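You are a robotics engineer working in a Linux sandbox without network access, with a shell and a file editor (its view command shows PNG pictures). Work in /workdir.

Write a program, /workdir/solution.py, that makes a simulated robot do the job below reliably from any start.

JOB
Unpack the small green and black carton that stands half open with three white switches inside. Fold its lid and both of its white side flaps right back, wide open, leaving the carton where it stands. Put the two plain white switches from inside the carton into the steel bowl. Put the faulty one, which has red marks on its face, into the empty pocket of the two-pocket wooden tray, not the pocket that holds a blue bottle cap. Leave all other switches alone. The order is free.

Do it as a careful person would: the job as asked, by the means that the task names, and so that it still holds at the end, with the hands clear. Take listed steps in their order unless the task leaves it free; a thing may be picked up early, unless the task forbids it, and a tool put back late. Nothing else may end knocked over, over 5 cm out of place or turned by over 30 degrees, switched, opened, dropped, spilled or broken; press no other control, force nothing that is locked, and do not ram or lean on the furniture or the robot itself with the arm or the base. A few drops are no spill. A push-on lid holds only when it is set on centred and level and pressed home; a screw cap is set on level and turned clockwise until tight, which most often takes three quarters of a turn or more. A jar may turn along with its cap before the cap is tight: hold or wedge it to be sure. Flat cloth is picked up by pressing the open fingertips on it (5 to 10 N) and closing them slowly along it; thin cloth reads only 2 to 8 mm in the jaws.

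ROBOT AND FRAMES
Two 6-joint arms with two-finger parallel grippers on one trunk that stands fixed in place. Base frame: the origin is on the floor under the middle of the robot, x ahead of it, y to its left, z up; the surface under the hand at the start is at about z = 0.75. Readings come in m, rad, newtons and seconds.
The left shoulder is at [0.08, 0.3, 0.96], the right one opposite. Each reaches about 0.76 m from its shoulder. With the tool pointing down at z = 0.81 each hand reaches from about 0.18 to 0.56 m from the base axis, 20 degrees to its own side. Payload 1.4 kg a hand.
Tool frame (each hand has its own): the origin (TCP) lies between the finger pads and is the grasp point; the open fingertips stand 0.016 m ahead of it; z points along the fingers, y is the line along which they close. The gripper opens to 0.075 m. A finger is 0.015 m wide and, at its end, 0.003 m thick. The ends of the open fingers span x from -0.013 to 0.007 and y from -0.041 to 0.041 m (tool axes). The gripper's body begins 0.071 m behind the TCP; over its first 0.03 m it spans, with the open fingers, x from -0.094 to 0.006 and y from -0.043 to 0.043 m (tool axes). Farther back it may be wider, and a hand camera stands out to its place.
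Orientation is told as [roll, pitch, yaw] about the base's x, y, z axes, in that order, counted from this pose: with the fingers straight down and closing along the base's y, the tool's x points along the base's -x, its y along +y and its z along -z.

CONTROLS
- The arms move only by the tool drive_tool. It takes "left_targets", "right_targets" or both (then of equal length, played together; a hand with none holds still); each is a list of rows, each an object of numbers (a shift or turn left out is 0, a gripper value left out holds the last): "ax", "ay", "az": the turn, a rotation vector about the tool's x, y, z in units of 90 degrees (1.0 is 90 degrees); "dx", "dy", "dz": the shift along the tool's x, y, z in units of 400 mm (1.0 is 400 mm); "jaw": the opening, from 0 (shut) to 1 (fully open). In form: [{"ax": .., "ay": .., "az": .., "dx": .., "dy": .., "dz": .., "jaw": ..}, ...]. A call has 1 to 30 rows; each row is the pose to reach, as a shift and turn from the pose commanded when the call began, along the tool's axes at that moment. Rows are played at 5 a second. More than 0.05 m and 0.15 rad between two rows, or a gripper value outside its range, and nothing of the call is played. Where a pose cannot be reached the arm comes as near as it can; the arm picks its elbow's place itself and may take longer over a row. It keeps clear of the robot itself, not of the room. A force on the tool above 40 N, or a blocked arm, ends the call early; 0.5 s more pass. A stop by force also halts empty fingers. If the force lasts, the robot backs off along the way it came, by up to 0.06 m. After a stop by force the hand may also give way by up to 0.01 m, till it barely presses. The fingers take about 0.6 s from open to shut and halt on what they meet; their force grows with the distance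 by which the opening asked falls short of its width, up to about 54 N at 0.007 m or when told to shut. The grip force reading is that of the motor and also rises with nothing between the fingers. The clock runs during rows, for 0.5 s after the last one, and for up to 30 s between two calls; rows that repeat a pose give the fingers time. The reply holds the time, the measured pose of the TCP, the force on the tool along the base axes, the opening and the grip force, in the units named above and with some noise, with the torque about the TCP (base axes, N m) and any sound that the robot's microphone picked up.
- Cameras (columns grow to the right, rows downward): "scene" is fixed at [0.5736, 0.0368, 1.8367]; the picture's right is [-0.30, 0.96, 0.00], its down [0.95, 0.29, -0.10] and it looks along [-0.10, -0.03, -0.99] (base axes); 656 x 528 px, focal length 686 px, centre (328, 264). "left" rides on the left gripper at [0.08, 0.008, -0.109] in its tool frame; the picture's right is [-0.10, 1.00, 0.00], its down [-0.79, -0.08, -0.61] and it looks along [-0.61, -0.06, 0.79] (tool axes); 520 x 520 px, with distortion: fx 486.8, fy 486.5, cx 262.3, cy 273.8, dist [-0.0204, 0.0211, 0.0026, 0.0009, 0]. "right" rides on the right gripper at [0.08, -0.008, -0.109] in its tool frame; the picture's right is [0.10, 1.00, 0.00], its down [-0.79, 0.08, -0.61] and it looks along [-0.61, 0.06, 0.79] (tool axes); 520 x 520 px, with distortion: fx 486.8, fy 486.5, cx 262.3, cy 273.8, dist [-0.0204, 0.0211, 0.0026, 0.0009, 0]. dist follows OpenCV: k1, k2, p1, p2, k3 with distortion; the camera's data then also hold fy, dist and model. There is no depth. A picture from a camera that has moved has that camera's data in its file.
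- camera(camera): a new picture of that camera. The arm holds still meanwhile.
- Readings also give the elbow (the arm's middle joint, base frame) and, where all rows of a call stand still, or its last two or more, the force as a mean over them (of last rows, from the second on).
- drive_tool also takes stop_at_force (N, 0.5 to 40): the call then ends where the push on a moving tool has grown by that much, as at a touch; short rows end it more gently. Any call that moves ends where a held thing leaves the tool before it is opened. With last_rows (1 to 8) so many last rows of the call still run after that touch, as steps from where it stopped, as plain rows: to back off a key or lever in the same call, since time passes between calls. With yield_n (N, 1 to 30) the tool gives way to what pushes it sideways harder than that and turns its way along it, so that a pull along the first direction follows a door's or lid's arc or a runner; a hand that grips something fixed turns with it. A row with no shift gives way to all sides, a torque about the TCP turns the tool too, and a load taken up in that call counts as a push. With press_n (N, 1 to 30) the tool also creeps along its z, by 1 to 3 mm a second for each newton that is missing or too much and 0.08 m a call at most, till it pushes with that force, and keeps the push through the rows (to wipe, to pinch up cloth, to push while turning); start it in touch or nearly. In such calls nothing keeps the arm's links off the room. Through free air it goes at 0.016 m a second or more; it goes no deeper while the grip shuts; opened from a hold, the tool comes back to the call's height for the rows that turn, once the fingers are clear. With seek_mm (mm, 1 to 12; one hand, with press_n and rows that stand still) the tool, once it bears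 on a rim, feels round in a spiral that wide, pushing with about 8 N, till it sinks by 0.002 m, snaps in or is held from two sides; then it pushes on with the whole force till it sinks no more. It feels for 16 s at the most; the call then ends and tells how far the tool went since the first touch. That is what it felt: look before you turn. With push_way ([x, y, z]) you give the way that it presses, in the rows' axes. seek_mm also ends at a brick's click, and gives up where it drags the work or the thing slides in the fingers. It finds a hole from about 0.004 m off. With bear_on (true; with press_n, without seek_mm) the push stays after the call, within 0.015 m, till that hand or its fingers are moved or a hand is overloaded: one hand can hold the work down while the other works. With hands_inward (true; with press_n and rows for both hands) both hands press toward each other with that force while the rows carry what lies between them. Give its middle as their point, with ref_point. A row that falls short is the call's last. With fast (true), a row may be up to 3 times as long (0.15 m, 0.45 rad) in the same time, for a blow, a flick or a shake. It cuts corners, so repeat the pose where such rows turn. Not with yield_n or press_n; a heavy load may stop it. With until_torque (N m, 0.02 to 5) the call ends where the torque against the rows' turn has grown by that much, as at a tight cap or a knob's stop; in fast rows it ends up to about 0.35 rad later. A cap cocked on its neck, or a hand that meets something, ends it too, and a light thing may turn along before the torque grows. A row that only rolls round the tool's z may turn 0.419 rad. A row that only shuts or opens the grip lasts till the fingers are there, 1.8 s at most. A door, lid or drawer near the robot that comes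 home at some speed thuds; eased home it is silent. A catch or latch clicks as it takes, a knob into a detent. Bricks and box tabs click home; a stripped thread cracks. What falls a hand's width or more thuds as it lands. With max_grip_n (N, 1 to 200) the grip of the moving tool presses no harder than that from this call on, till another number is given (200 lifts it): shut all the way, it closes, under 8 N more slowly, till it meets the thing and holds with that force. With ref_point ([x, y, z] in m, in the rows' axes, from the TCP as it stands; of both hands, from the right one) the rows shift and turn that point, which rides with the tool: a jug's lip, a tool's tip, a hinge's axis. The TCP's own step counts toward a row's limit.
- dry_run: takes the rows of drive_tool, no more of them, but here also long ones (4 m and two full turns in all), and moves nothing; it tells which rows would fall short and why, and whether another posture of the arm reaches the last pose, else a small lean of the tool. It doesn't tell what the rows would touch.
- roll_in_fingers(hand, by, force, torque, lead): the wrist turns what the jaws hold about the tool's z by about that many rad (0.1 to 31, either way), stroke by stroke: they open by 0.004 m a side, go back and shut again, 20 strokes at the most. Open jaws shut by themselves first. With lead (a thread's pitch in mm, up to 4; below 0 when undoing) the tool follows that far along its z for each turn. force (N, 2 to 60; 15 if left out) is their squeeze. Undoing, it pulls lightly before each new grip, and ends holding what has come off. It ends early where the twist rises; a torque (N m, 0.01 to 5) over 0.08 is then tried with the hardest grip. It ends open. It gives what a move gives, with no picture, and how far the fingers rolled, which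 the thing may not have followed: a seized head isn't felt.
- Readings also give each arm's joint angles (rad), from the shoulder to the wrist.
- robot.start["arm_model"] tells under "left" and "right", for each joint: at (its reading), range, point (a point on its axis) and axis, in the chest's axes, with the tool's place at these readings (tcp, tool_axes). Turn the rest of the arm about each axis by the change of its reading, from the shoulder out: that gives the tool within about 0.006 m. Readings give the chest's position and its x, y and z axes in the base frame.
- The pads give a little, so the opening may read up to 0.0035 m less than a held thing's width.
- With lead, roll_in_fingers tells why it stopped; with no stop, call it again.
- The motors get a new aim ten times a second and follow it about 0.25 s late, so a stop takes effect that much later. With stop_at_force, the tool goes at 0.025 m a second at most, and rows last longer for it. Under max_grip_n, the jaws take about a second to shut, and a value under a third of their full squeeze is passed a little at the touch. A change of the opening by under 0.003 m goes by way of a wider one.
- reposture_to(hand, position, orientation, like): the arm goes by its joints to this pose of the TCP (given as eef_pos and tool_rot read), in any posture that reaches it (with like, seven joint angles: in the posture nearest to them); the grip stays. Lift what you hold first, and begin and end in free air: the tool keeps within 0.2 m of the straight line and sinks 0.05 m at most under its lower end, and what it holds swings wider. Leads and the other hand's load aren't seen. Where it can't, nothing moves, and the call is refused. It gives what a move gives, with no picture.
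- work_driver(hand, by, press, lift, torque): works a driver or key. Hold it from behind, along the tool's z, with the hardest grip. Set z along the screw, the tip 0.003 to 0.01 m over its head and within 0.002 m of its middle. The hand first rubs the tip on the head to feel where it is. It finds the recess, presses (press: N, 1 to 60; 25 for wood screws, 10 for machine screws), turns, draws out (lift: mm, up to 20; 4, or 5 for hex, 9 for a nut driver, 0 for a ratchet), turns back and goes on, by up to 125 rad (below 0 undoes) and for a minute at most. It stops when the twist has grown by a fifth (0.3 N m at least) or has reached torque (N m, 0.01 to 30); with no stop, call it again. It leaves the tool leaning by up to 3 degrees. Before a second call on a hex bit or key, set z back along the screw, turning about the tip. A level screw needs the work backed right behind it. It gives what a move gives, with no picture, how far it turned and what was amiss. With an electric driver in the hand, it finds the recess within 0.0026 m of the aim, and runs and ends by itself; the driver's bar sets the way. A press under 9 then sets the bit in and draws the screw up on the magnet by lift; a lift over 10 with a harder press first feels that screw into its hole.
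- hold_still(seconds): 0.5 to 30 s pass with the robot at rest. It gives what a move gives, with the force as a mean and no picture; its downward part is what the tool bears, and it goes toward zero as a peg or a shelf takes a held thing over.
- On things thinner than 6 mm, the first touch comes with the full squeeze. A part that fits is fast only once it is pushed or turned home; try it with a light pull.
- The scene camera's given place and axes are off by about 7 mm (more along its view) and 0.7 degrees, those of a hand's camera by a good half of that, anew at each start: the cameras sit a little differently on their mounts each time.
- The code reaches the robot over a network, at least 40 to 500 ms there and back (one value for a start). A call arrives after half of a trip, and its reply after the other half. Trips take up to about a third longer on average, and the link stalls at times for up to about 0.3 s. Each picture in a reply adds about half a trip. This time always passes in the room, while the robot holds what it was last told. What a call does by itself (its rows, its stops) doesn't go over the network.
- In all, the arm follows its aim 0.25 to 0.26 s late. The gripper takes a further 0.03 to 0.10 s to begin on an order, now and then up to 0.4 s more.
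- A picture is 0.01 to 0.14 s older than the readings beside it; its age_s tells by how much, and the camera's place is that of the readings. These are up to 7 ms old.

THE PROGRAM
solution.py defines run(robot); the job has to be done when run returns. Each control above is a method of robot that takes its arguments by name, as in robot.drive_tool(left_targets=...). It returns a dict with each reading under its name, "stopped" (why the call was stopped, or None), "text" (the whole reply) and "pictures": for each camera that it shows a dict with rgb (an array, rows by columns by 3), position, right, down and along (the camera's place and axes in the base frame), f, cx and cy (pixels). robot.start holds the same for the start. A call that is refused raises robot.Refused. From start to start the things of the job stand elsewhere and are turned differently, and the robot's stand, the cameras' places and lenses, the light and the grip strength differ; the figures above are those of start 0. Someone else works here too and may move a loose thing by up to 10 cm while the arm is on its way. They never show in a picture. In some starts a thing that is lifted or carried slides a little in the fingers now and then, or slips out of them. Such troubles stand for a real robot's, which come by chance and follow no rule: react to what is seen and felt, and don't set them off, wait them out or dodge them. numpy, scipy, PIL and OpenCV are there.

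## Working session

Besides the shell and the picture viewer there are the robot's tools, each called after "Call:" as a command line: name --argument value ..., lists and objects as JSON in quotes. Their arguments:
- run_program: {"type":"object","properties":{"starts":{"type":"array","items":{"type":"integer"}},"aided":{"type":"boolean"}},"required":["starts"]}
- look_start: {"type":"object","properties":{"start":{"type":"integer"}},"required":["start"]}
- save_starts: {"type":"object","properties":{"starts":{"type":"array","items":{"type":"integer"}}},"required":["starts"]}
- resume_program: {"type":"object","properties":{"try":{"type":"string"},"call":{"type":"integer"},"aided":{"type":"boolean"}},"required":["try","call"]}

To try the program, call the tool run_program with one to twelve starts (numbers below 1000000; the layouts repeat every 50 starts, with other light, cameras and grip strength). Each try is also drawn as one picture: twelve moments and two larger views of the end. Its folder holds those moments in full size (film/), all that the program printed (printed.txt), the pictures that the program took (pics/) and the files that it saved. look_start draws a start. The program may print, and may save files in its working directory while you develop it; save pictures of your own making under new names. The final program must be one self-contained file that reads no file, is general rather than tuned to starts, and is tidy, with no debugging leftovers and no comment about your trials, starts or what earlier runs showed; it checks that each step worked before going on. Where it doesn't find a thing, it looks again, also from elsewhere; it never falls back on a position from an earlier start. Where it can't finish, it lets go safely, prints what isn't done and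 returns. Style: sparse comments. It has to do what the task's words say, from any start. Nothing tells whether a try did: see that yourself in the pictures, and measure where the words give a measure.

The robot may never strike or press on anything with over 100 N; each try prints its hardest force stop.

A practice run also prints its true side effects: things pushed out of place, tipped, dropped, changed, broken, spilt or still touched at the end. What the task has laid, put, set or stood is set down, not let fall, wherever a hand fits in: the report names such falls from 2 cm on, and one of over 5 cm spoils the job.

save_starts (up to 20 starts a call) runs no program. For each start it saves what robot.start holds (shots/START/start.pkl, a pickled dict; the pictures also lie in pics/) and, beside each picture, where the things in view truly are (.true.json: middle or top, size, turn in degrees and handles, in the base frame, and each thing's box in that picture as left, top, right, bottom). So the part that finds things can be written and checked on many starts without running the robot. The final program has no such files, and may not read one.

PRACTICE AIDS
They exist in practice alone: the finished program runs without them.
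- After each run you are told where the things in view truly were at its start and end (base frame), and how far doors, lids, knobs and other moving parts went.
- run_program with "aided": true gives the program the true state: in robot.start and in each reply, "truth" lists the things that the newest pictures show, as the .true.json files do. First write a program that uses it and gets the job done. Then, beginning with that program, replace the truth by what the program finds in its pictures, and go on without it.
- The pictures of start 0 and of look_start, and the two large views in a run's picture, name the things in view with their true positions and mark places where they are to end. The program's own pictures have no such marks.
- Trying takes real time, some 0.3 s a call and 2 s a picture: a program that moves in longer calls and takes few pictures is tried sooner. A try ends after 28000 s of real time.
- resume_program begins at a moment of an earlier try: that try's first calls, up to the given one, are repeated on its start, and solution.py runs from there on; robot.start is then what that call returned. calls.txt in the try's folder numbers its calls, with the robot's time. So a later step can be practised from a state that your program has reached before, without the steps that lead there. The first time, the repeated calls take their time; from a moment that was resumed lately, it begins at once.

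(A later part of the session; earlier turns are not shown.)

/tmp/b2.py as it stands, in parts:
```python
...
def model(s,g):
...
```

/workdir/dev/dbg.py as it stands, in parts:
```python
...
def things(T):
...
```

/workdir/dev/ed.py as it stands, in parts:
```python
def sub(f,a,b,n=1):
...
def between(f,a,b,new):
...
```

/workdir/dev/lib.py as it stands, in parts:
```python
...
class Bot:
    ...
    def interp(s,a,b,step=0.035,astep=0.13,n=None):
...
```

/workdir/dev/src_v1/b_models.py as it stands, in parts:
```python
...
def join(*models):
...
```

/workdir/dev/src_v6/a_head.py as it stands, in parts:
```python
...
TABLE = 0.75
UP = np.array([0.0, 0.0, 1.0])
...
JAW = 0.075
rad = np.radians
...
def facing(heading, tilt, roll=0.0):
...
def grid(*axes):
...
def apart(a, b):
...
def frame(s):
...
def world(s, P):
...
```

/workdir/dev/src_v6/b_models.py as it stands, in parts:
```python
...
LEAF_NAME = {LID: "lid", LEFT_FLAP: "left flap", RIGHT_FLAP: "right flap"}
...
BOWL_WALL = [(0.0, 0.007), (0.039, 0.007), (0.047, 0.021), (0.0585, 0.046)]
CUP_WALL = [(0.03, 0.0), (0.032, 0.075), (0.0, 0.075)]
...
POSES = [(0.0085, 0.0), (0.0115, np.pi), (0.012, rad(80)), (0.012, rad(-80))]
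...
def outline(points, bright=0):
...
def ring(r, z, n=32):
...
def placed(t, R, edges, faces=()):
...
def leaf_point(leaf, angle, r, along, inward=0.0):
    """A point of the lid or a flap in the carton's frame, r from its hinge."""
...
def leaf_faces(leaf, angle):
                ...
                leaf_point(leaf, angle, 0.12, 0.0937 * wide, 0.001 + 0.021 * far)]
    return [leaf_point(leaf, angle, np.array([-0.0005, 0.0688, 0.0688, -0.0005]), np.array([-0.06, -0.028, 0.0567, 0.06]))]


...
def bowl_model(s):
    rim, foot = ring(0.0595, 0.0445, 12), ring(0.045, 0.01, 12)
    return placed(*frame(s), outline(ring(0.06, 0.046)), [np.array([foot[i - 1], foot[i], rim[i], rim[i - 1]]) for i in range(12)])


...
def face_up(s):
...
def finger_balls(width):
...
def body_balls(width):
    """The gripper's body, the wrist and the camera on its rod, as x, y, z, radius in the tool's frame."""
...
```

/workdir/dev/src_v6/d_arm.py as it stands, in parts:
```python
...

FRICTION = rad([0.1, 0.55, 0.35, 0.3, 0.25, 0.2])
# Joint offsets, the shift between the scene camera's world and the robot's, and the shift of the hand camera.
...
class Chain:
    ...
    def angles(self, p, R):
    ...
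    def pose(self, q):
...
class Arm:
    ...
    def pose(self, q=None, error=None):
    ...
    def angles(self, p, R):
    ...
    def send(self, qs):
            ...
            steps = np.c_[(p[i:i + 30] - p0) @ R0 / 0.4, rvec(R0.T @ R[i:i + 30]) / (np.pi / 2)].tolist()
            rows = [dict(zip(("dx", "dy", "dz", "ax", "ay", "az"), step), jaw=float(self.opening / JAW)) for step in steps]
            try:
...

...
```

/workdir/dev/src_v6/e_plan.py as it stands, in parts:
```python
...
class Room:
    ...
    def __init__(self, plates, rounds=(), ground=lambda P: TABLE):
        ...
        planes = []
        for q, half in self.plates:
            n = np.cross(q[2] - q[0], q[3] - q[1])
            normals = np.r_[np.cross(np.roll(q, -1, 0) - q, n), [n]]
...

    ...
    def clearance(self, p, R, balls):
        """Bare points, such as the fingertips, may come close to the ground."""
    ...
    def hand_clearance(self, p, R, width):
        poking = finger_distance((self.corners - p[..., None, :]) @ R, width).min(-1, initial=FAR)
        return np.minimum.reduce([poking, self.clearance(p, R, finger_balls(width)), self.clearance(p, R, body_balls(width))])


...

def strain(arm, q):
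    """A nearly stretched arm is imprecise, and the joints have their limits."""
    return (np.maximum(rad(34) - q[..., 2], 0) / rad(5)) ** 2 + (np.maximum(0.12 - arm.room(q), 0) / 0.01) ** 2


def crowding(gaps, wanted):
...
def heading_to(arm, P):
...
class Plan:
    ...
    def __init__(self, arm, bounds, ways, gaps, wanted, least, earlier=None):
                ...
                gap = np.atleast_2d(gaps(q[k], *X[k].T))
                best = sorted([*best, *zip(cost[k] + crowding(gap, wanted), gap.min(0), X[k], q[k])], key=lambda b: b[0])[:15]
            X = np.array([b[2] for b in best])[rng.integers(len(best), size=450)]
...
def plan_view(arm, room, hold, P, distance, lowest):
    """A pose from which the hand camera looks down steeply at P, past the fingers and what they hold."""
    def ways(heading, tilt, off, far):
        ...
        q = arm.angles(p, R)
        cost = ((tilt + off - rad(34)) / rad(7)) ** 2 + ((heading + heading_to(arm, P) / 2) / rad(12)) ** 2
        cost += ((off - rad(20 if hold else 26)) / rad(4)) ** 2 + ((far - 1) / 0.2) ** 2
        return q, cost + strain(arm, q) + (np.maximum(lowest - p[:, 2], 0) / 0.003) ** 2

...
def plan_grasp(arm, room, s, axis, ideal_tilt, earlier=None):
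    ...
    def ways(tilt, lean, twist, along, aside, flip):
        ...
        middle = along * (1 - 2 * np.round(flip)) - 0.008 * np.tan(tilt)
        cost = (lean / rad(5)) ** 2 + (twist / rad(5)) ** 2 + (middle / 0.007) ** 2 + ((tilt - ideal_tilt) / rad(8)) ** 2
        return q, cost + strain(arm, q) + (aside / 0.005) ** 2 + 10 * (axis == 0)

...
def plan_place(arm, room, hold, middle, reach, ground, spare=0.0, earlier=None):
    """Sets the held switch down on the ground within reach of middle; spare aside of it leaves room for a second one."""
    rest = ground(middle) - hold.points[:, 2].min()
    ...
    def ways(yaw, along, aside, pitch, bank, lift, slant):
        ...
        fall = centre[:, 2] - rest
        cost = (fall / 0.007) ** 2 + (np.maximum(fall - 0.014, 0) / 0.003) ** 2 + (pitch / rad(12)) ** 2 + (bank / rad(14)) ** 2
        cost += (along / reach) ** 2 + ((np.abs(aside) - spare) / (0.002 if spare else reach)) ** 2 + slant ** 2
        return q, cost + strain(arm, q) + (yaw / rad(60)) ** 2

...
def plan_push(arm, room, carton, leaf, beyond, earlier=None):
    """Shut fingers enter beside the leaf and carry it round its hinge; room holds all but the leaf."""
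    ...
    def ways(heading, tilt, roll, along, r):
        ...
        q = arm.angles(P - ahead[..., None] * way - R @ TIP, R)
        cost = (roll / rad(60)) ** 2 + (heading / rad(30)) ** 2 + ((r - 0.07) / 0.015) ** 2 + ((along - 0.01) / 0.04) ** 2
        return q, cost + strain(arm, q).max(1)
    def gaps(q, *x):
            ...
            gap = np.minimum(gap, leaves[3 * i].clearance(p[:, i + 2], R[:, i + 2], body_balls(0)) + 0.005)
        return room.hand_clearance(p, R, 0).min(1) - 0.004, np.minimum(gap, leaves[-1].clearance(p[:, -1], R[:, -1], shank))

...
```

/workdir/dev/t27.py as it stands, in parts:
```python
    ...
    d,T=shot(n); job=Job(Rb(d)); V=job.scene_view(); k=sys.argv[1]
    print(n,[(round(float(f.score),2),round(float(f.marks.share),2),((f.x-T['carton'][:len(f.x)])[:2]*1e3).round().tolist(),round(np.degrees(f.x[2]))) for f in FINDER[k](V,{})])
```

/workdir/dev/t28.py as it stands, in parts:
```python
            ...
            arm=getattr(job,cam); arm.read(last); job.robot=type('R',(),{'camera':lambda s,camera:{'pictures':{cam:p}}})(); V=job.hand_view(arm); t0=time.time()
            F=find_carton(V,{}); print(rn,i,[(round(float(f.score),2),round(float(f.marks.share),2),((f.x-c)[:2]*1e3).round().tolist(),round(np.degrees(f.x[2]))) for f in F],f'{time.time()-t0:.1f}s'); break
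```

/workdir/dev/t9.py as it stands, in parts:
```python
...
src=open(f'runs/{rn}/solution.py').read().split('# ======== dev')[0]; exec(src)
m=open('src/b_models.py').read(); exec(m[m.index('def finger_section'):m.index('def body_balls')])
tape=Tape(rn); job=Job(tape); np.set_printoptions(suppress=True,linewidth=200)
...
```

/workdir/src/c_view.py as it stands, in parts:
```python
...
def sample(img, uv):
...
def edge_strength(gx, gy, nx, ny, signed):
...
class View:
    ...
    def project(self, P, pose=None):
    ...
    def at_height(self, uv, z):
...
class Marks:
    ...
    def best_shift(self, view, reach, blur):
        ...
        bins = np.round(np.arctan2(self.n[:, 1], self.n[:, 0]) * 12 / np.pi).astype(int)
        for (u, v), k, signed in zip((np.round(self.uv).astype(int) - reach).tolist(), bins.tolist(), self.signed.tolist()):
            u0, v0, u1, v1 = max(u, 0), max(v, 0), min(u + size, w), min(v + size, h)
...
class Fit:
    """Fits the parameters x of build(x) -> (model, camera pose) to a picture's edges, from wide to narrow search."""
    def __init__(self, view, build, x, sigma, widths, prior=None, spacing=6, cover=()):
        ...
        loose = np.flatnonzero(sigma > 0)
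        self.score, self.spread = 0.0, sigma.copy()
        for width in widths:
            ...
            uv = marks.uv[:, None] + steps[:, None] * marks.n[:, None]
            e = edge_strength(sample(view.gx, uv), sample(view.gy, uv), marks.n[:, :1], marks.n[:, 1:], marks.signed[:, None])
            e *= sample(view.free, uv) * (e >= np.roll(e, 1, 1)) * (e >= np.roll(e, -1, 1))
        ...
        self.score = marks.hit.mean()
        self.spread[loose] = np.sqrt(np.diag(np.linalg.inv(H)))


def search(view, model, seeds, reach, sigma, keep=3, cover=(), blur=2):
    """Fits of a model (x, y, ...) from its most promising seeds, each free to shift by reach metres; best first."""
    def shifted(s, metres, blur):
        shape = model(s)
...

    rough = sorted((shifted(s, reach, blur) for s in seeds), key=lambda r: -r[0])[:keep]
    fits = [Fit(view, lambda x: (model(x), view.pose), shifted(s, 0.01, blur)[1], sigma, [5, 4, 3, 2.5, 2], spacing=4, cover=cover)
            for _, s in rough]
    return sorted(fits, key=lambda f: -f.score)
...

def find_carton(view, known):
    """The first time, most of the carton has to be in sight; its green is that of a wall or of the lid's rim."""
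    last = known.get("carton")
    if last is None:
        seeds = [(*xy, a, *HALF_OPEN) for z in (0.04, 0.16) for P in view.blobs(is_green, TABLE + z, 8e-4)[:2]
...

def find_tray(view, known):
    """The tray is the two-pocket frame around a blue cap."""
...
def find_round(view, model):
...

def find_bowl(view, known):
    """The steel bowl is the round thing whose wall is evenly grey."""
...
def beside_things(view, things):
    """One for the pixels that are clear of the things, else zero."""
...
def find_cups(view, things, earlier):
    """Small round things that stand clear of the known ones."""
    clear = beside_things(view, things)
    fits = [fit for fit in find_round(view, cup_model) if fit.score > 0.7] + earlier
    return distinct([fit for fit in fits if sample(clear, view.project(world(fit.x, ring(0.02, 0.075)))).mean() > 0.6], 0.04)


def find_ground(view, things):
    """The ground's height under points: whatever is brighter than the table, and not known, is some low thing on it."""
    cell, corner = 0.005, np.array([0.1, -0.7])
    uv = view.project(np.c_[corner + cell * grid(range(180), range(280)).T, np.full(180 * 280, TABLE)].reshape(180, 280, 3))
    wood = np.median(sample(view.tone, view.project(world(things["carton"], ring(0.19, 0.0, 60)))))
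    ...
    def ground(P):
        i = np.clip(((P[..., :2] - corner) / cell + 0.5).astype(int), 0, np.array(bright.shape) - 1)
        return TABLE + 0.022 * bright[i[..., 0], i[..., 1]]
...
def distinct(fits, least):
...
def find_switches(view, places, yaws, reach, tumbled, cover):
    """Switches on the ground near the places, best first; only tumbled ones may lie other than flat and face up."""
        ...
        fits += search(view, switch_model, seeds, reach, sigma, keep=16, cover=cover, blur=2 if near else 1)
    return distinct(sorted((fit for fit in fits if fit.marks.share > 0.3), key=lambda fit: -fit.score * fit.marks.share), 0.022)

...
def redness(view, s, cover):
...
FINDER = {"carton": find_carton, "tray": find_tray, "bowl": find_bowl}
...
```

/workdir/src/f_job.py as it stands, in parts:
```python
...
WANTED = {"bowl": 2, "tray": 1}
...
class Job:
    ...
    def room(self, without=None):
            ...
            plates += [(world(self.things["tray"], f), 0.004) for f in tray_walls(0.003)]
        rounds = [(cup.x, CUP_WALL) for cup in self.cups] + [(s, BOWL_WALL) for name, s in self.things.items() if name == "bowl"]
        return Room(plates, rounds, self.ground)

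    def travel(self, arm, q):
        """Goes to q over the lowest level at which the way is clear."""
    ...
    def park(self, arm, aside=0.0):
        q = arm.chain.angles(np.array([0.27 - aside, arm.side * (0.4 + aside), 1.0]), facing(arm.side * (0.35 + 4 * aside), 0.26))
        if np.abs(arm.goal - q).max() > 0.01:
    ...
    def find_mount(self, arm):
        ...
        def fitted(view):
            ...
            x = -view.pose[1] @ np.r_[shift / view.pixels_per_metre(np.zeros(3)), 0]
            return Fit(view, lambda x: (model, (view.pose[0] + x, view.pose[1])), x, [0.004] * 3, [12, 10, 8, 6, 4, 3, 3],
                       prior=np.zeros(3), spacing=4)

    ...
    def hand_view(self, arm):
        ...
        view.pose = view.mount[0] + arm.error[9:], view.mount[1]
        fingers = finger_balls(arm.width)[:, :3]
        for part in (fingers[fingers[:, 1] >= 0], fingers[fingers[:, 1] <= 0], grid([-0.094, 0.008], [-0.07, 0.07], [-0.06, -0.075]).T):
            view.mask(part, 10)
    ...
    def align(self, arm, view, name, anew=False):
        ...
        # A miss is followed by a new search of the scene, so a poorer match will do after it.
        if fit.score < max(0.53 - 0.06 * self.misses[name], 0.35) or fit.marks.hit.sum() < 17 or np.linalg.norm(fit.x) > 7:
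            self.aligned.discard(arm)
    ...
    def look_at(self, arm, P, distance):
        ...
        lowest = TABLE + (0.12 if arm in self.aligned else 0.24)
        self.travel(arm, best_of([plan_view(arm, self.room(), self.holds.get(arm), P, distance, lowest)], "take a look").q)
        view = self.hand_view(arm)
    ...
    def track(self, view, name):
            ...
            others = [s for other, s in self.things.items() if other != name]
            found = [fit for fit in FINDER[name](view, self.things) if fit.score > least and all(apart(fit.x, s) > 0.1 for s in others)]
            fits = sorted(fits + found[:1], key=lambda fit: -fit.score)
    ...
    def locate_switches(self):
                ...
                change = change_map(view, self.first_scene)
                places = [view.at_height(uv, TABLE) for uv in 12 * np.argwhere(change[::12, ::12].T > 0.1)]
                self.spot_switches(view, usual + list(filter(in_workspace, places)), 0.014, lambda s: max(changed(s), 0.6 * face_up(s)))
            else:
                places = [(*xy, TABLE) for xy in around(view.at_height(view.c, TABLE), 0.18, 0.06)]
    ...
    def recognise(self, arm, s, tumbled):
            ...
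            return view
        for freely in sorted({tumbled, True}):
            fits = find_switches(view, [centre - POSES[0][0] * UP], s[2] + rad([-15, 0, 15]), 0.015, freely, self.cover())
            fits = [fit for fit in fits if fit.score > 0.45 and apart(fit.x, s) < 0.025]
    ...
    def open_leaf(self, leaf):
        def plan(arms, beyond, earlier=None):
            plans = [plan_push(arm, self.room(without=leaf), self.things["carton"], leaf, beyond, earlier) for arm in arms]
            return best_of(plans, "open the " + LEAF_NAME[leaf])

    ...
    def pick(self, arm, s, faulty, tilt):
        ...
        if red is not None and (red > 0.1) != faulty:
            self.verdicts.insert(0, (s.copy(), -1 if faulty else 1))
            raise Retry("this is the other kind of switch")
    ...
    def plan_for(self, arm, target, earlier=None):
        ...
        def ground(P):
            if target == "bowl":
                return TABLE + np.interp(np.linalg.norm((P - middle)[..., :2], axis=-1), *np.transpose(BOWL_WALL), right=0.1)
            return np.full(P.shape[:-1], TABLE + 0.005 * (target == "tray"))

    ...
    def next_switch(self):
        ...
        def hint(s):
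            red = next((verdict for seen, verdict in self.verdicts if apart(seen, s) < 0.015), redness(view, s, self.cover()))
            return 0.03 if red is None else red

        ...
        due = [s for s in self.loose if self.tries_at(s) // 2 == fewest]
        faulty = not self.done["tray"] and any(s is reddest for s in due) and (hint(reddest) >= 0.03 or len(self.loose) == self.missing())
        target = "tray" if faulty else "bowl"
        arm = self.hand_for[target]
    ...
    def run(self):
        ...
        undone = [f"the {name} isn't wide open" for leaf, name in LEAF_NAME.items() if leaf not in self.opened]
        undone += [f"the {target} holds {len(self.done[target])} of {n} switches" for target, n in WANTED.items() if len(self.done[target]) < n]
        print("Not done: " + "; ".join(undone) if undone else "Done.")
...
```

```bash
cd /workdir && python3 - <<'E'
import sys; sys.path.insert(0,'dev')
from ed import *
sub('b_models.py','''    return [leaf_point(leaf, angle, np.array([-0.0005, 0.0688, 0.0688, -0.0005]), np.array([-0.06, -0.028, 0.0567, 0.06]))]''',
'''    r, along = np.transpose([(-0.0005, -0.06), (0.0688, -0.028), (0.0688, 0.0567), (-0.0005, 0.06)])
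    return [leaf_point(leaf, angle, r, along)]''')
sub('b_models.py','''    return placed(*frame(s), outline(ring(0.06, 0.046)), [np.array([foot[i - 1], foot[i], rim[i], rim[i - 1]]) for i in range(12)])''',
'''    wall = [np.array([foot[i - 1], foot[i], rim[i], rim[i - 1]]) for i in range(12)]
    return placed(*frame(s), outline(ring(0.06, 0.046)), wall)''')
sub('c_view.py','''        for (u, v), k, signed in zip((np.round(self.uv).astype(int) - reach).tolist(), bins.tolist(), self.signed.tolist()):''',
'''        corners = np.round(self.uv).astype(int) - reach
        for (u, v), k, signed in zip(corners.tolist(), bins.tolist(), self.signed.tolist()):''')
sub('c_view.py','''            e = edge_strength(sample(view.gx, uv), sample(view.gy, uv), marks.n[:, :1], marks.n[:, 1:], marks.signed[:, None])''',
'''            e = edge_strength(sample(view.gx, uv), sample(view.gy, uv), *marks.n.T[..., None], marks.signed[:, None])''')
sub('c_view.py','''        self.score, self.spread = 0.0, sigma.copy()''','''        self.score = 0.0''')
sub('c_view.py','''        self.spread[loose] = np.sqrt(np.diag(np.linalg.inv(H)))
''','')
sub('c_view.py','''    fits = [Fit(view, lambda x: (model(x), view.pose), shifted(s, 0.01, blur)[1], sigma, [5, 4, 3, 2.5, 2], spacing=4, cover=cover)
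            for _, s in rough]''','''    fits = [Fit(view, lambda x: (model(x), view.pose), shifted(s, 0.01)[1], sigma, [5, 4, 3, 2.5, 2],
                spacing=4, cover=cover) for _, s in rough]''')
sub('c_view.py','def shifted(s, metres, blur):','def shifted(s, metres):')
sub('c_view.py','shifted(s, reach, blur) for','shifted(s, reach) for')
sub('c_view.py','''    clear = beside_things(view, things)
    fits = [fit for fit in find_round(view, cup_model) if fit.score > 0.7] + earlier
    return distinct([fit for fit in fits if sample(clear, view.project(world(fit.x, ring(0.02, 0.075)))).mean() > 0.6], 0.04)''',
'''    clear = beside_things(view, things)
    fits = [fit for fit in find_round(view, cup_model) if fit.score > 0.7] + earlier
    fits = [fit for fit in fits if sample(clear, view.project(world(fit.x, ring(0.02, 0.075)))).mean() > 0.6]
    return distinct(fits, 0.04)''')
sub('c_view.py','''    cell, corner = 0.005, np.array([0.1, -0.7])
    uv = view.project(np.c_[corner + cell * grid(range(180), range(280)).T, np.full(180 * 280, TABLE)].reshape(180, 280, 3))''',
'''    cell, corner = 0.005, np.array([0.1, -0.7, TABLE])
    uv = view.project(corner + cell * grid(range(180), range(280), [0]).T.reshape(180, 280, 3))''')
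sub('c_view.py','((P[..., :2] - corner) / cell + 0.5)','((P - corner)[..., :2] / cell + 0.5)')
sub('c_view.py','''    return distinct(sorted((fit for fit in fits if fit.marks.share > 0.3), key=lambda fit: -fit.score * fit.marks.share), 0.022)''',
'''    fits = [fit for fit in fits if fit.marks.share > 0.3]
    return distinct(sorted(fits, key=lambda fit: -fit.score * fit.marks.share), 0.022)''')
sub('d_arm.py','''            rows = [dict(zip(("dx", "dy", "dz", "ax", "ay", "az"), step), jaw=float(self.opening / JAW)) for step in steps]''',
'''            rows = [dict(zip(ROW_KEYS, [*step, float(self.opening / JAW)])) for step in steps]''')
sub('d_arm.py','''FRICTION = rad(''','''ROW_KEYS = ("dx", "dy", "dz", "ax", "ay", "az", "jaw")
FRICTION = rad(''')
sub('e_plan.py','''        return np.minimum.reduce([poking, self.clearance(p, R, finger_balls(width)), self.clearance(p, R, body_balls(width))])''',
'''        gaps = [self.clearance(p, R, balls) for balls in (finger_balls(width), body_balls(width))]
        return np.minimum.reduce([poking, *gaps])''')
sub('e_plan.py','''                best = sorted([*best, *zip(cost[k] + crowding(gap, wanted), gap.min(0), X[k], q[k])], key=lambda b: b[0])[:15]''',
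'''                best += zip(cost[k] + crowding(gap, wanted), gap.min(0), X[k], q[k])
                best = sorted(best, key=lambda b: b[0])[:15]''')
sub('e_plan.py','''        cost = (lean / rad(5)) ** 2 + (twist / rad(5)) ** 2 + (middle / 0.007) ** 2 + ((tilt - ideal_tilt) / rad(8)) ** 2
        return q, cost + strain(arm, q) + (aside / 0.005) ** 2 + 10 * (axis == 0)''',
'''        cost = squares(lean / rad(5), twist / rad(5), (tilt - ideal_tilt) / rad(8), middle / 0.007, aside / 0.005)
        return q, cost + strain(arm, q) + 10 * (axis == 0)''')
sub('e_plan.py','''        cost = ((tilt + off - rad(34)) / rad(7)) ** 2 + ((heading + heading_to(arm, P) / 2) / rad(12)) ** 2
        cost += ((off - rad(20 if hold else 26)) / rad(4)) ** 2 + ((far - 1) / 0.2) ** 2
        return q, cost + strain(arm, q) + (np.maximum(lowest - p[:, 2], 0) / 0.003) ** 2''',
'''        cost = squares((tilt + off - rad(34)) / rad(7), (heading + heading_to(arm, P) / 2) / rad(12), (far - 1) / 0.2,
                       (off - rad(20 if hold else 26)) / rad(4), np.maximum(lowest - p[:, 2], 0) / 0.003)
        return q, cost + strain(arm, q)''')
sub('e_plan.py','''        cost = (fall / 0.007) ** 2 + (np.maximum(fall - 0.014, 0) / 0.003) ** 2 + (pitch / rad(12)) ** 2 + (bank / rad(14)) ** 2
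        cost += (along / reach) ** 2 + ((np.abs(aside) - spare) / (0.002 if spare else reach)) ** 2 + slant ** 2
        return q, cost + strain(arm, q) + (yaw / rad(60)) ** 2''',
'''        cost = squares(fall / 0.007, np.maximum(fall - 0.014, 0) / 0.003, pitch / rad(12), bank / rad(14), slant,
                       yaw / rad(60), along / reach, (np.abs(aside) - spare) / (0.002 if spare else reach))
        return q, cost + strain(arm, q)''')
sub('e_plan.py','''        cost = (roll / rad(60)) ** 2 + (heading / rad(30)) ** 2 + ((r - 0.07) / 0.015) ** 2 + ((along - 0.01) / 0.04) ** 2''',
'''        cost = squares(roll / rad(60), heading / rad(30), (r - 0.07) / 0.015, (along - 0.01) / 0.04)''')
sub('e_plan.py','''def strain(arm, q):
    """A nearly stretched arm is imprecise, and the joints have their limits."""
    return (np.maximum(rad(34) - q[..., 2], 0) / rad(5)) ** 2 + (np.maximum(0.12 - arm.room(q), 0) / 0.01) ** 2''',
'''def squares(*terms):
    return sum(term ** 2 for term in terms)


def strain(arm, q):
    """A nearly stretched arm is imprecise, and the joints have their limits."""
    return squares(np.maximum(rad(34) - q[..., 2], 0) / rad(5), np.maximum(0.12 - arm.room(q), 0) / 0.01)''')
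sub('e_plan.py','''    """Sets the held switch down on the ground within reach of middle; spare aside of it leaves room for a second one."""''',
'''    """Sets the held switch on the ground within reach of middle; spare aside of it leaves room for a second one."""''')
sub('e_plan.py','''        return room.hand_clearance(p, R, 0).min(1) - 0.004, np.minimum(gap, leaves[-1].clearance(p[:, -1], R[:, -1], shank))''',
'''        gap = np.minimum(gap, leaves[-1].clearance(p[:, -1], R[:, -1], shank))
        return room.hand_clearance(p, R, 0).min(1) - 0.004, gap''')
sub('e_plan.py','for q, half in self.plates:\n            n =','for q, _ in self.plates:\n            n =')
sub('f_job.py','''        rounds = [(cup.x, CUP_WALL) for cup in self.cups] + [(s, BOWL_WALL) for name, s in self.things.items() if name == "bowl"]
''','''        rounds = [(cup.x, CUP_WALL) for cup in self.cups]
        if "bowl" in self.things:
            rounds.append((self.things["bowl"], BOWL_WALL))
''')
sub('f_job.py','''        q = arm.chain.angles(np.array([0.27 - aside, arm.side * (0.4 + aside), 1.0]), facing(arm.side * (0.35 + 4 * aside), 0.26))''',
'''        p = np.array([0.27 - aside, arm.side * (0.4 + aside), 1.0])
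        q = arm.chain.angles(p, facing(arm.side * (0.35 + 4 * aside), 0.26))''')
sub('f_job.py','''            return Fit(view, lambda x: (model, (view.pose[0] + x, view.pose[1])), x, [0.004] * 3, [12, 10, 8, 6, 4, 3, 3],
                       prior=np.zeros(3), spacing=4)''','''            return Fit(view, lambda x: (model, (view.pose[0] + x, view.pose[1])), x, [0.004] * 3,
                       [12, 10, 8, 6, 4, 3, 3], prior=np.zeros(3), spacing=4)''')
sub('f_job.py','''        fingers = finger_balls(arm.width)[:, :3]
        for part in (fingers[fingers[:, 1] >= 0], fingers[fingers[:, 1] <= 0], grid([-0.094, 0.008], [-0.07, 0.07], [-0.06, -0.075]).T):''',
'''        fingers, body = finger_balls(arm.width)[:, :3], grid([-0.094, 0.008], [-0.07, 0.07], [-0.06, -0.075]).T
        for part in (fingers[fingers[:, 1] >= 0], fingers[fingers[:, 1] <= 0], body):''')
sub('f_job.py','''        if fit.score < max(0.53 - 0.06 * self.misses[name], 0.35) or fit.marks.hit.sum() < 17 or np.linalg.norm(fit.x) > 7:''',
'''        least = max(0.53 - 0.06 * self.misses[name], 0.35)
        if fit.score < least or fit.marks.hit.sum() < 17 or np.linalg.norm(fit.x) > 7:''')
sub('f_job.py','''        self.travel(arm, best_of([plan_view(arm, self.room(), self.holds.get(arm), P, distance, lowest)], "take a look").q)''',
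'''        plan = plan_view(arm, self.room(), self.holds.get(arm), P, distance, lowest)
        self.travel(arm, best_of([plan], "take a look").q)''')
sub('f_job.py','''            found = [fit for fit in FINDER[name](view, self.things) if fit.score > least and all(apart(fit.x, s) > 0.1 for s in others)]''',
'''            found = [fit for fit in FINDER[name](view, self.things.get(name))
                     if fit.score > least and all(apart(fit.x, s) > 0.1 for s in others)]''')
sub('c_view.py','''def find_carton(view, known):''','''def find_carton(view, last):''')
sub('c_view.py','''    last = known.get("carton")
''','')
sub('c_view.py','def find_tray(view, known):','def find_tray(view, _):')
sub('c_view.py','def find_bowl(view, known):','def find_bowl(view, _):')
sub('f_job.py','''                places = [view.at_height(uv, TABLE) for uv in 12 * np.argwhere(change[::12, ::12].T > 0.1)]
                self.spot_switches(view, usual + list(filter(in_workspace, places)), 0.014, lambda s: max(changed(s), 0.6 * face_up(s)))''',
'''                places = [view.at_height(uv, TABLE) for uv in 12 * np.argwhere(change[::12, ::12].T > 0.1)]
                places = usual + list(filter(in_workspace, places))
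                self.spot_switches(view, places, 0.014, lambda s: max(changed(s), 0.6 * face_up(s)))''')
sub('f_job.py','''        for freely in sorted({tumbled, True}):
            fits = find_switches(view, [centre - POSES[0][0] * UP], s[2] + rad([-15, 0, 15]), 0.015, freely, self.cover())''',
'''        ground = centre - POSES[0][0] * UP
        for freely in [True] if tumbled else [False, True]:
            fits = find_switches(view, [ground], s[2] + rad([-15, 0, 15]), 0.015, freely, self.cover())''')
sub('f_job.py','''            plans = [plan_push(arm, self.room(without=leaf), self.things["carton"], leaf, beyond, earlier) for arm in arms]
''','''            room, carton = self.room(without=leaf), self.things["carton"]
            plans = [plan_push(arm, room, carton, leaf, beyond, earlier) for arm in arms]
''')
sub('f_job.py','''            if target == "bowl":
                return TABLE + np.interp(np.linalg.norm((P - middle)[..., :2], axis=-1), *np.transpose(BOWL_WALL), right=0.1)''',
'''            if target == "bowl":
                r = np.linalg.norm((P - middle)[..., :2], axis=-1)
                return TABLE + np.interp(r, *np.transpose(BOWL_WALL), right=0.1)''')
sub('f_job.py','''            red = next((verdict for seen, verdict in self.verdicts if apart(seen, s) < 0.015), redness(view, s, self.cover()))
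''','''            verdicts = [verdict for seen, verdict in self.verdicts if apart(seen, s) < 0.015]
            red = verdicts[-1] if verdicts else redness(view, s, self.cover())
''')
sub('f_job.py','self.verdicts.insert(0, (s.copy(), -1 if faulty else 1))','self.verdicts.append((s.copy(), -1 if faulty else 1))')
sub('f_job.py','''        faulty = not self.done["tray"] and any(s is reddest for s in due) and (hint(reddest) >= 0.03 or len(self.loose) == self.missing())
''','''        suspect = hint(reddest) >= 0.03 or len(self.loose) == self.missing()
        faulty = suspect and not self.done["tray"] and any(s is reddest for s in due)
''')
sub('f_job.py','''        undone += [f"the {target} holds {len(self.done[target])} of {n} switches" for target, n in WANTED.items() if len(self.done[target]) < n]''',
'''        undone += [f"the {target} holds {len(done)} of {WANTED[target]} switches"
                   for target, done in self.done.items() if len(done) < WANTED[target]]''')
E
awk 'length>120 {print FILENAME":"FNR": "length": "$0}' src/*.py; sed -i 's/FINDER\[k\](V,{})/FINDER[k](V,None)/g; s/find_carton(V,{})/find_carton(V,None)/' dev/t20.py dev/t27.py dev/t28.py; sed -n '/def run(self)/,$p' src/f_job.py
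```

```text
    def run(self):
        for arm in self.arms:
            with contextlib.suppress(Retry):
                self.find_mount(arm)
        self.open_carton()
        self.persist(20, self.unpack)
        self.persist(3, self.withdraw, survey=False)
        self.open_carton()
        self.persist(3, self.withdraw, survey=False)
        undone = [f"the {name} isn't wide open" for leaf, name in LEAF_NAME.items() if leaf not in self.opened]
        undone += [f"the {target} holds {len(done)} of {WANTED[target]} switches"
                   for target, done in self.done.items() if len(done) < WANTED[target]]
        print("Not done: " + "; ".join(undone) if undone else "Done.")


def run(robot):
    Job(robot).run()
```

```bash
cd /workdir && python3 - <<'E'
import sys; sys.path.insert(0,'dev')
from ed import *
between('f_job.py','    def run(self):','def run(robot):','''    def report(self):
        undone = [f"the {name} isn't wide open" for leaf, name in LEAF_NAME.items() if leaf not in self.opened]
        undone += [f"the {target} holds {len(done)} of {WANTED[target]} switches"
                   for target, done in self.done.items() if len(done) < WANTED[target]]
        print("Not done: " + "; ".join(undone) if undone else "Done.")

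    def run(self):
        for arm in self.arms:
            with contextlib.suppress(Retry):
                self.find_mount(arm)
        self.open_carton()
        self.persist(20, self.unpack)
        self.persist(3, self.withdraw, survey=False)
        # The leaves are measured once more, and pushed back if they have come up meanwhile.
        self.open_carton()
        self.persist(3, self.withdraw, survey=False)
        self.report()


''')
E
tail -25 src/f_job.py; dev/build.sh dev/tail.py; cat dev/marg.py | head -40
```

```text
        for arm in self.arms:
            self.park(arm)
        return True

    def report(self):
        undone = [f"the {name} isn't wide open" for leaf, name in LEAF_NAME.items() if leaf not in self.opened]
        undone += [f"the {target} holds {len(done)} of {WANTED[target]} switches"
                   for target, done in self.done.items() if len(done) < WANTED[target]]
        print("Not done: " + "; ".join(undone) if undone else "Done.")

    def run(self):
        for arm in self.arms:
            with contextlib.suppress(Retry):
                self.find_mount(arm)
        self.open_carton()
        self.persist(20, self.unpack)
        self.persist(3, self.withdraw, survey=False)
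        # The leaves are measured once more, and pushed back if they have come up meanwhile.
        self.open_carton()
        self.persist(3, self.withdraw, survey=False)
        self.report()


def run(robot):
    Job(robot).run()
1553 solution.py
"""Worst margins in the notes of runs."""
import sys,re,glob,numpy as np
for f in sorted(sum((glob.glob(f'/workdir/runs/{a}*/notes.txt') for a in sys.argv[1:]),[])):
    t=open(f).read(); o=f.split('/')[-2]
    for nm in ('carton','tray','bowl'):
        a=[(float(s),int(n),float(z)) for s,n,z in re.findall(rf'align \w+ {nm} sc ([\d.]+) n (\d+) \|z\| ([\d.]+)',t)]
        k=[float(s) for s in re.findall(rf'track {nm} \[\(([\d.]+)',t)]
        if a: o+=f' | {nm[:2]} al {min(x[0] for x in a):.2f} h{min(x[0]*x[1] for x in a):.0f} z{max(x[2] for x in a):.1f} tr {min(k):.2f}'
    g=[(float(c),float(gp),float(z)) for c,gp,z in re.findall(r'at switch \w+ cost ([\d.]+) gap ([-\d.]+).*?miss \[.*?, .*?, ([-\d.]+)\]',t)]
    p=[(float(c),float(gp),float(z),float(fl)) for c,gp,z,fl in re.findall(r"at place \w+ cost ([\d.]+) gap ([-\d.]+).*?miss \[.*?, .*?, ([-\d.]+)\].*'fall', ([-\d.]+)",t)]
    if g: o+=f' | grasp gap {min(x[1] for x in g):.0f} dz {min(x[2] for x in g):.0f}..{max(x[2] for x in g):.0f}'
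    if p: o+=f' | put gap {min(x[1] for x in p):.0f} dz {min(x[2] for x in p):.0f}..{max(x[2] for x in p):.0f} fall {max(x[3]-x[2] for x in p):.0f}'
    print(o, '| retries',t.count('>>> Look'))
```

Call:
run_program --starts '[433,434,435,436,437,438,440,441,442,445,446,447]'

```text
start 433: the program ran to its end; ended at 297 s after 126 calls; force stops 0; side effects: none; picture: runs/034_start433/film.png
truly, at the start (base frame, m): small pale green carton lid middle [0.585, -0.02, 0.885], turned to 86.1 degrees (shut 0.0, open 170.0); small pale green carton left flap middle [0.536, 0.065, 0.842], turned to 64.9 degrees (shut 0.0, open 175.0); small pale green carton right flap middle [0.536, -0.105, 0.842], turned to 64.9 degrees (shut 0.0, open 175.0); red-crossed returned switch middle [0.529, -0.02, 0.76], turned 180.0 degrees; divided wooden tray near part top [0.533, -0.28, 0.755], turned -180.0 degrees; piano switch middle [0.529, 0.03, 0.76], turned 180.0 degrees; steel bowl middle [0.644, 0.218, 0.773], turned -29.0 degrees; piano switch middle [0.529, -0.07, 0.76], turned 180.0 degrees; blue bottle cap middle [0.441, -0.28, 0.763], turned -180.0 degrees; plastic cup middle [0.409, 0.21, 0.788], turned -180.0 degrees; divided wooden tray middle [0.489, -0.28, 0.777], turned -180.0 degrees; kitchen scale middle [0.469, 0.44, 0.759], turned 180.0 degrees; kitchen scale tare button middle [0.414, 0.526, 0.769], slid to -0.0 (shut 0.0, open 0.002); piano switch rocker middle [0.529, -0.07, 0.771], turned to 0.0 degrees (shut 0.0, open 10.0); yellow duster middle [0.625, -0.454, 0.757], its own corners [[0.731, -0.378, 0.751], [0.51, -0.36, 0.753], [0.519, -0.536, 0.751], [0.703, -0.554, 0.751]], 67% lying open; piano switch rocker middle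 [0.529, 0.03, 0.771], turned to 0.0 degrees (shut 0.0, open 10.0)
truly, at the end (base frame, m): small pale green carton lid middle [0.66, -0.02, 0.829], turned to 170.0 degrees (shut 0.0, open 170.0); small pale green carton left flap middle [0.536, 0.111, 0.816], turned to 175.0 degrees (shut 0.0, open 175.0); small pale green carton right flap middle [0.536, -0.151, 0.816], turned to 175.0 degrees (shut 0.0, open 175.0); red-crossed returned switch middle [0.535, -0.282, 0.763], turned -178.0 degrees; divided wooden tray near part top [0.533, -0.28, 0.755], turned 180.0 degrees; piano switch middle [0.641, 0.199, 0.765], turned 172.0 degrees; steel bowl middle [0.644, 0.218, 0.773], turned -30.0 degrees; piano switch middle [0.64, 0.237, 0.765], turned -168.0 degrees; kitchen scale tare button middle [0.414, 0.526, 0.769], slid to -0.0 (shut 0.0, open 0.002); kitchen scale middle [0.469, 0.44, 0.759], turned 180.0 degrees; blue bottle cap middle [0.441, -0.28, 0.763], turned 180.0 degrees; plastic cup middle [0.409, 0.21, 0.788], turned -180.0 degrees; divided wooden tray middle [0.489, -0.28, 0.777], turned 180.0 degrees; piano switch rocker middle [0.535, -0.282, 0.774], turned to 0.0 degrees (shut 0.0, open 10.0); yellow duster middle [0.625, -0.454, 0.757], its own corners [[0.731, -0.378, 0.751], [0.51, -0.36, 0.753], [0.519, -0.536, 0.751], [0.703, -0.554, 0.751]], 67% lying open
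truly, parts that move: small pale green carton lid turns from 0 (shut) to 170 (open) degrees: 86.1 at the start, 86.1 to 170 on the way, 170 at the end; small pale green carton left flap turns from 0 (shut) to 175 (open) degrees: 64.9 at the start, 64.9 to 175 on the way, 175 at the end; small pale green carton right flap turns from 0 (shut) to 175 (open) degrees: 64.9 at the start, 64.9 to 175 on the way, 175 at the end; kitchen scale tare button slides from 0 (shut) to 2 (open) mm: -0 at the start, -0 to -0 on the way, -0 at the end; piano switch rocker turns from 0 (shut) to 10 (open) degrees: 0 at the start, 0 to 0 on the way, 0 at the end; piano switch rocker turns from 0 (shut) to 10 (open) degrees: 0 at the start, 0 to 0 on the way, 0 at the end; piano switch rocker turns from 0 (shut) to 10 (open) degrees: 0 at the start, 0 to 0 on the way, 0 at the end; piano switch rocker turns from 0 (shut) to 10 (open) degrees: 0 at the start, 0 to 0 on the way, 0 at the end
Done.
cpu 57

start 434: the program ran to its end; ended at 311 s after 124 calls; force stops 0; side effects: none; picture: runs/034_start434/film.png
truly, at the start (base frame, m): small pale green carton lid middle [0.643, -0.02, 0.885], turned to 86.1 degrees (shut 0.0, open 170.0); small pale green carton left flap middle [0.594, 0.065, 0.842], turned to 64.9 degrees (shut 0.0, open 175.0); small pale green carton right flap middle [0.594, -0.105, 0.842], turned to 64.9 degrees (shut 0.0, open 175.0); red-crossed returned switch middle [0.587, -0.02, 0.76], turned 180.0 degrees; divided wooden tray near part top [0.591, -0.28, 0.755], turned -180.0 degrees; piano switch middle [0.587, 0.03, 0.76], turned 180.0 degrees; steel bowl middle [0.704, 0.174, 0.773], turned 176.0 degrees; piano switch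 middle [0.587, -0.07, 0.76], turned 180.0 degrees; plastic cup middle [0.467, 0.21, 0.788], turned -180.0 degrees; blue bottle cap middle [0.499, -0.28, 0.763], turned -180.0 degrees; divided wooden tray middle [0.547, -0.28, 0.777], turned -180.0 degrees; kitchen scale middle [0.527, 0.44, 0.759], turned 180.0 degrees; yellow duster middle [0.625, -0.454, 0.757], its own corners [[0.731, -0.378, 0.751], [0.51, -0.36, 0.753], [0.519, -0.536, 0.751], [0.703, -0.554, 0.751]], 67% lying open; piano switch rocker middle [0.587, -0.07, 0.771], turned to 0.0 degrees (shut 0.0, open 10.0); piano switch rocker middle [0.587, 0.03, 0.771], turned to 0.0 degrees (shut 0.0, open 10.0); piano switch rocker middle [0.587, -0.02, 0.771], turned to 0.0 degrees (shut 0.0, open 10.0)
truly, at the end (base frame, m): small pale green carton lid middle [0.718, -0.02, 0.829], turned to 170.0 degrees (shut 0.0, open 170.0); small pale green carton left flap middle [0.594, 0.111, 0.817], turned to 172.9 degrees (shut 0.0, open 175.0); small pale green carton right flap middle [0.594, -0.151, 0.816], turned to 174.3 degrees (shut 0.0, open 175.0); red-crossed returned switch middle [0.595, -0.28, 0.763], turned -176.0 degrees; divided wooden tray near part top [0.591, -0.28, 0.755], turned 180.0 degrees; piano switch middle [0.7, 0.191, 0.765], turned 169.0 degrees; steel bowl middle [0.704, 0.174, 0.773], turned 176.0 degrees; piano switch middle [0.703, 0.153, 0.765], turned 176.0 degrees; blue bottle cap middle [0.499, -0.28, 0.763], turned 180.0 degrees; plastic cup middle [0.467, 0.21, 0.788], turned -180.0 degrees; kitchen scale middle [0.527, 0.44, 0.759], turned 180.0 degrees; divided wooden tray middle [0.547, -0.28, 0.777], turned 180.0 degrees; piano switch rocker middle [0.595,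 -0.28, 0.774], turned to 0.0 degrees (shut 0.0, open 10.0); yellow duster middle [0.625, -0.454, 0.757], its own corners [[0.731, -0.378, 0.751], [0.51, -0.36, 0.753], [0.519, -0.536, 0.751], [0.703, -0.554, 0.751]], 67% lying open
truly, parts that move: small pale green carton lid turns from 0 (shut) to 170 (open) degrees: 86.1 at the start, 86.1 to 170 on the way, 170 at the end; small pale green carton left flap turns from 0 (shut) to 175 (open) degrees: 64.9 at the start, 64.9 to 172.9 on the way, 172.9 at the end; small pale green carton right flap turns from 0 (shut) to 175 (open) degrees: 64.9 at the start, 64.9 to 174.3 on the way, 174.3 at the end; piano switch rocker turns from 0 (shut) to 10 (open) degrees: 0 at the start, 0 to 0 on the way, 0 at the end; piano switch rocker turns from 0 (shut) to 10 (open) degrees: 0 at the start, 0 to 0 on the way, 0 at the end; piano switch rocker turns from 0 (shut) to 10 (open) degrees: 0 at the start, 0 to 0 on the way, 0 at the end; piano switch rocker turns from 0 (shut) to 10 (open) degrees: 0 at the start, 0 to 0 on the way, 0 at the end; piano switch rocker turns from 0 (shut) to 10 (open) degrees: 0 at the start, 0 to 0 on the way, 0 at the end
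Done.
cpu 60

start 435: the program ran to its end; ended at 301 s after 125 calls; force stops 0; side effects: none; picture: runs/034_start435/film.png
truly, at the start (base frame, m): small pale green carton lid middle [0.602, -0.02, 0.885], turned to 86.1 degrees (shut 0.0, open 170.0); small pale green carton left flap middle [0.553, 0.065, 0.842], turned to 64.9 degrees (shut 0.0, open 175.0); small pale green carton right flap middle [0.553, -0.105, 0.842], turned to 64.9 degrees (shut 0.0, open 175.0); red-crossed returned switch middle [0.546, -0.02, 0.76], turned 180.0 degrees; divided wooden tray near part top [0.55, -0.28, 0.755], turned -180.0 degrees; piano switch middle [0.546, 0.03, 0.76], turned 180.0 degrees; steel bowl middle [0.625, 0.221, 0.773], turned -136.0 degrees; piano switch middle [0.546, -0.07, 0.76], turned 180.0 degrees; blue bottle cap middle [0.458, -0.28, 0.763], turned -180.0 degrees; plastic cup middle [0.426, 0.21, 0.788], turned -180.0 degrees; divided wooden tray middle [0.506, -0.28, 0.777], turned -180.0 degrees; kitchen scale middle [0.486, 0.44, 0.759], turned 180.0 degrees; kitchen scale tare button middle [0.431, 0.526, 0.769], slid to -0.0 (shut 0.0, open 0.002); piano switch rocker middle [0.546, -0.07, 0.771], turned to 0.0 degrees (shut 0.0, open 10.0); piano switch rocker middle [0.546, 0.03, 0.771], turned to 0.0 degrees (shut 0.0, open 10.0); piano switch rocker middle [0.546, -0.02, 0.771], turned to 0.0 degrees (shut 0.0, open 10.0)
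truly, at the end (base frame, m): small pale green carton lid middle [0.676, -0.02, 0.831], turned to 168.8 degrees (shut 0.0, open 170.0); small pale green carton left flap middle [0.553, 0.111, 0.816], turned to 175.0 degrees (shut 0.0, open 175.0); small pale green carton right flap middle [0.553, -0.151, 0.816], turned to 175.0 degrees (shut 0.0, open 175.0); red-crossed returned switch middle [0.553, -0.28, 0.763], turned -178.0 degrees; divided wooden tray near part top [0.55, -0.28, 0.755], turned -180.0 degrees; piano switch middle [0.628, 0.204, 0.765], turned 176.0 degrees; steel bowl middle [0.625, 0.221, 0.773], turned -136.0 degrees; piano switch middle [0.626, 0.24, 0.765], turned -170.0 degrees; kitchen scale tare button middle [0.431, 0.526, 0.769], slid to -0.0 (shut 0.0, open 0.002); kitchen scale middle [0.486, 0.44, 0.759], turned 180.0 degrees; blue bottle cap middle [0.458, -0.28, 0.763], turned -180.0 degrees; plastic cup middle [0.426, 0.21, 0.788], turned -180.0 degrees; divided wooden tray middle [0.506, -0.28, 0.777], turned -180.0 degrees; piano switch rocker middle [0.553, -0.28, 0.774], turned to 0.0 degrees (shut 0.0, open 10.0)
truly, parts that move: small pale green carton lid turns from 0 (shut) to 170 (open) degrees: 86.1 at the start, 86.1 to 168.8 on the way, 168.8 at the end; small pale green carton left flap turns from 0 (shut) to 175 (open) degrees: 64.9 at the start, 64.9 to 175 on the way, 175 at the end; small pale green carton right flap turns from 0 (shut) to 175 (open) degrees: 64.9 at the start, 64.9 to 175 on the way, 175 at the end; kitchen scale tare button slides from 0 (shut) to 2 (open) mm: -0 at the start, -0 to -0 on the way, -0 at the end; piano switch rocker turns from 0 (shut) to 10 (open) degrees: 0 at the start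, 0 to 0 on the way, 0 at the end; piano switch rocker turns from 0 (shut) to 10 (open) degrees: 0 at the start, 0 to 0 on the way, 0 at the end; piano switch rocker turns from 0 (shut) to 10 (open) degrees: 0 at the start, 0 to 0 on the way, 0 at the end; piano switch rocker turns from 0 (shut) to 10 (open) degrees: 0 at the start, 0 to 0 on the way, 0 at the end
Done.
cpu 58

start 436: the program ran to its end; ended at 334 s after 124 calls; force stops 0; side effects: none; picture: runs/034_start436/film.png
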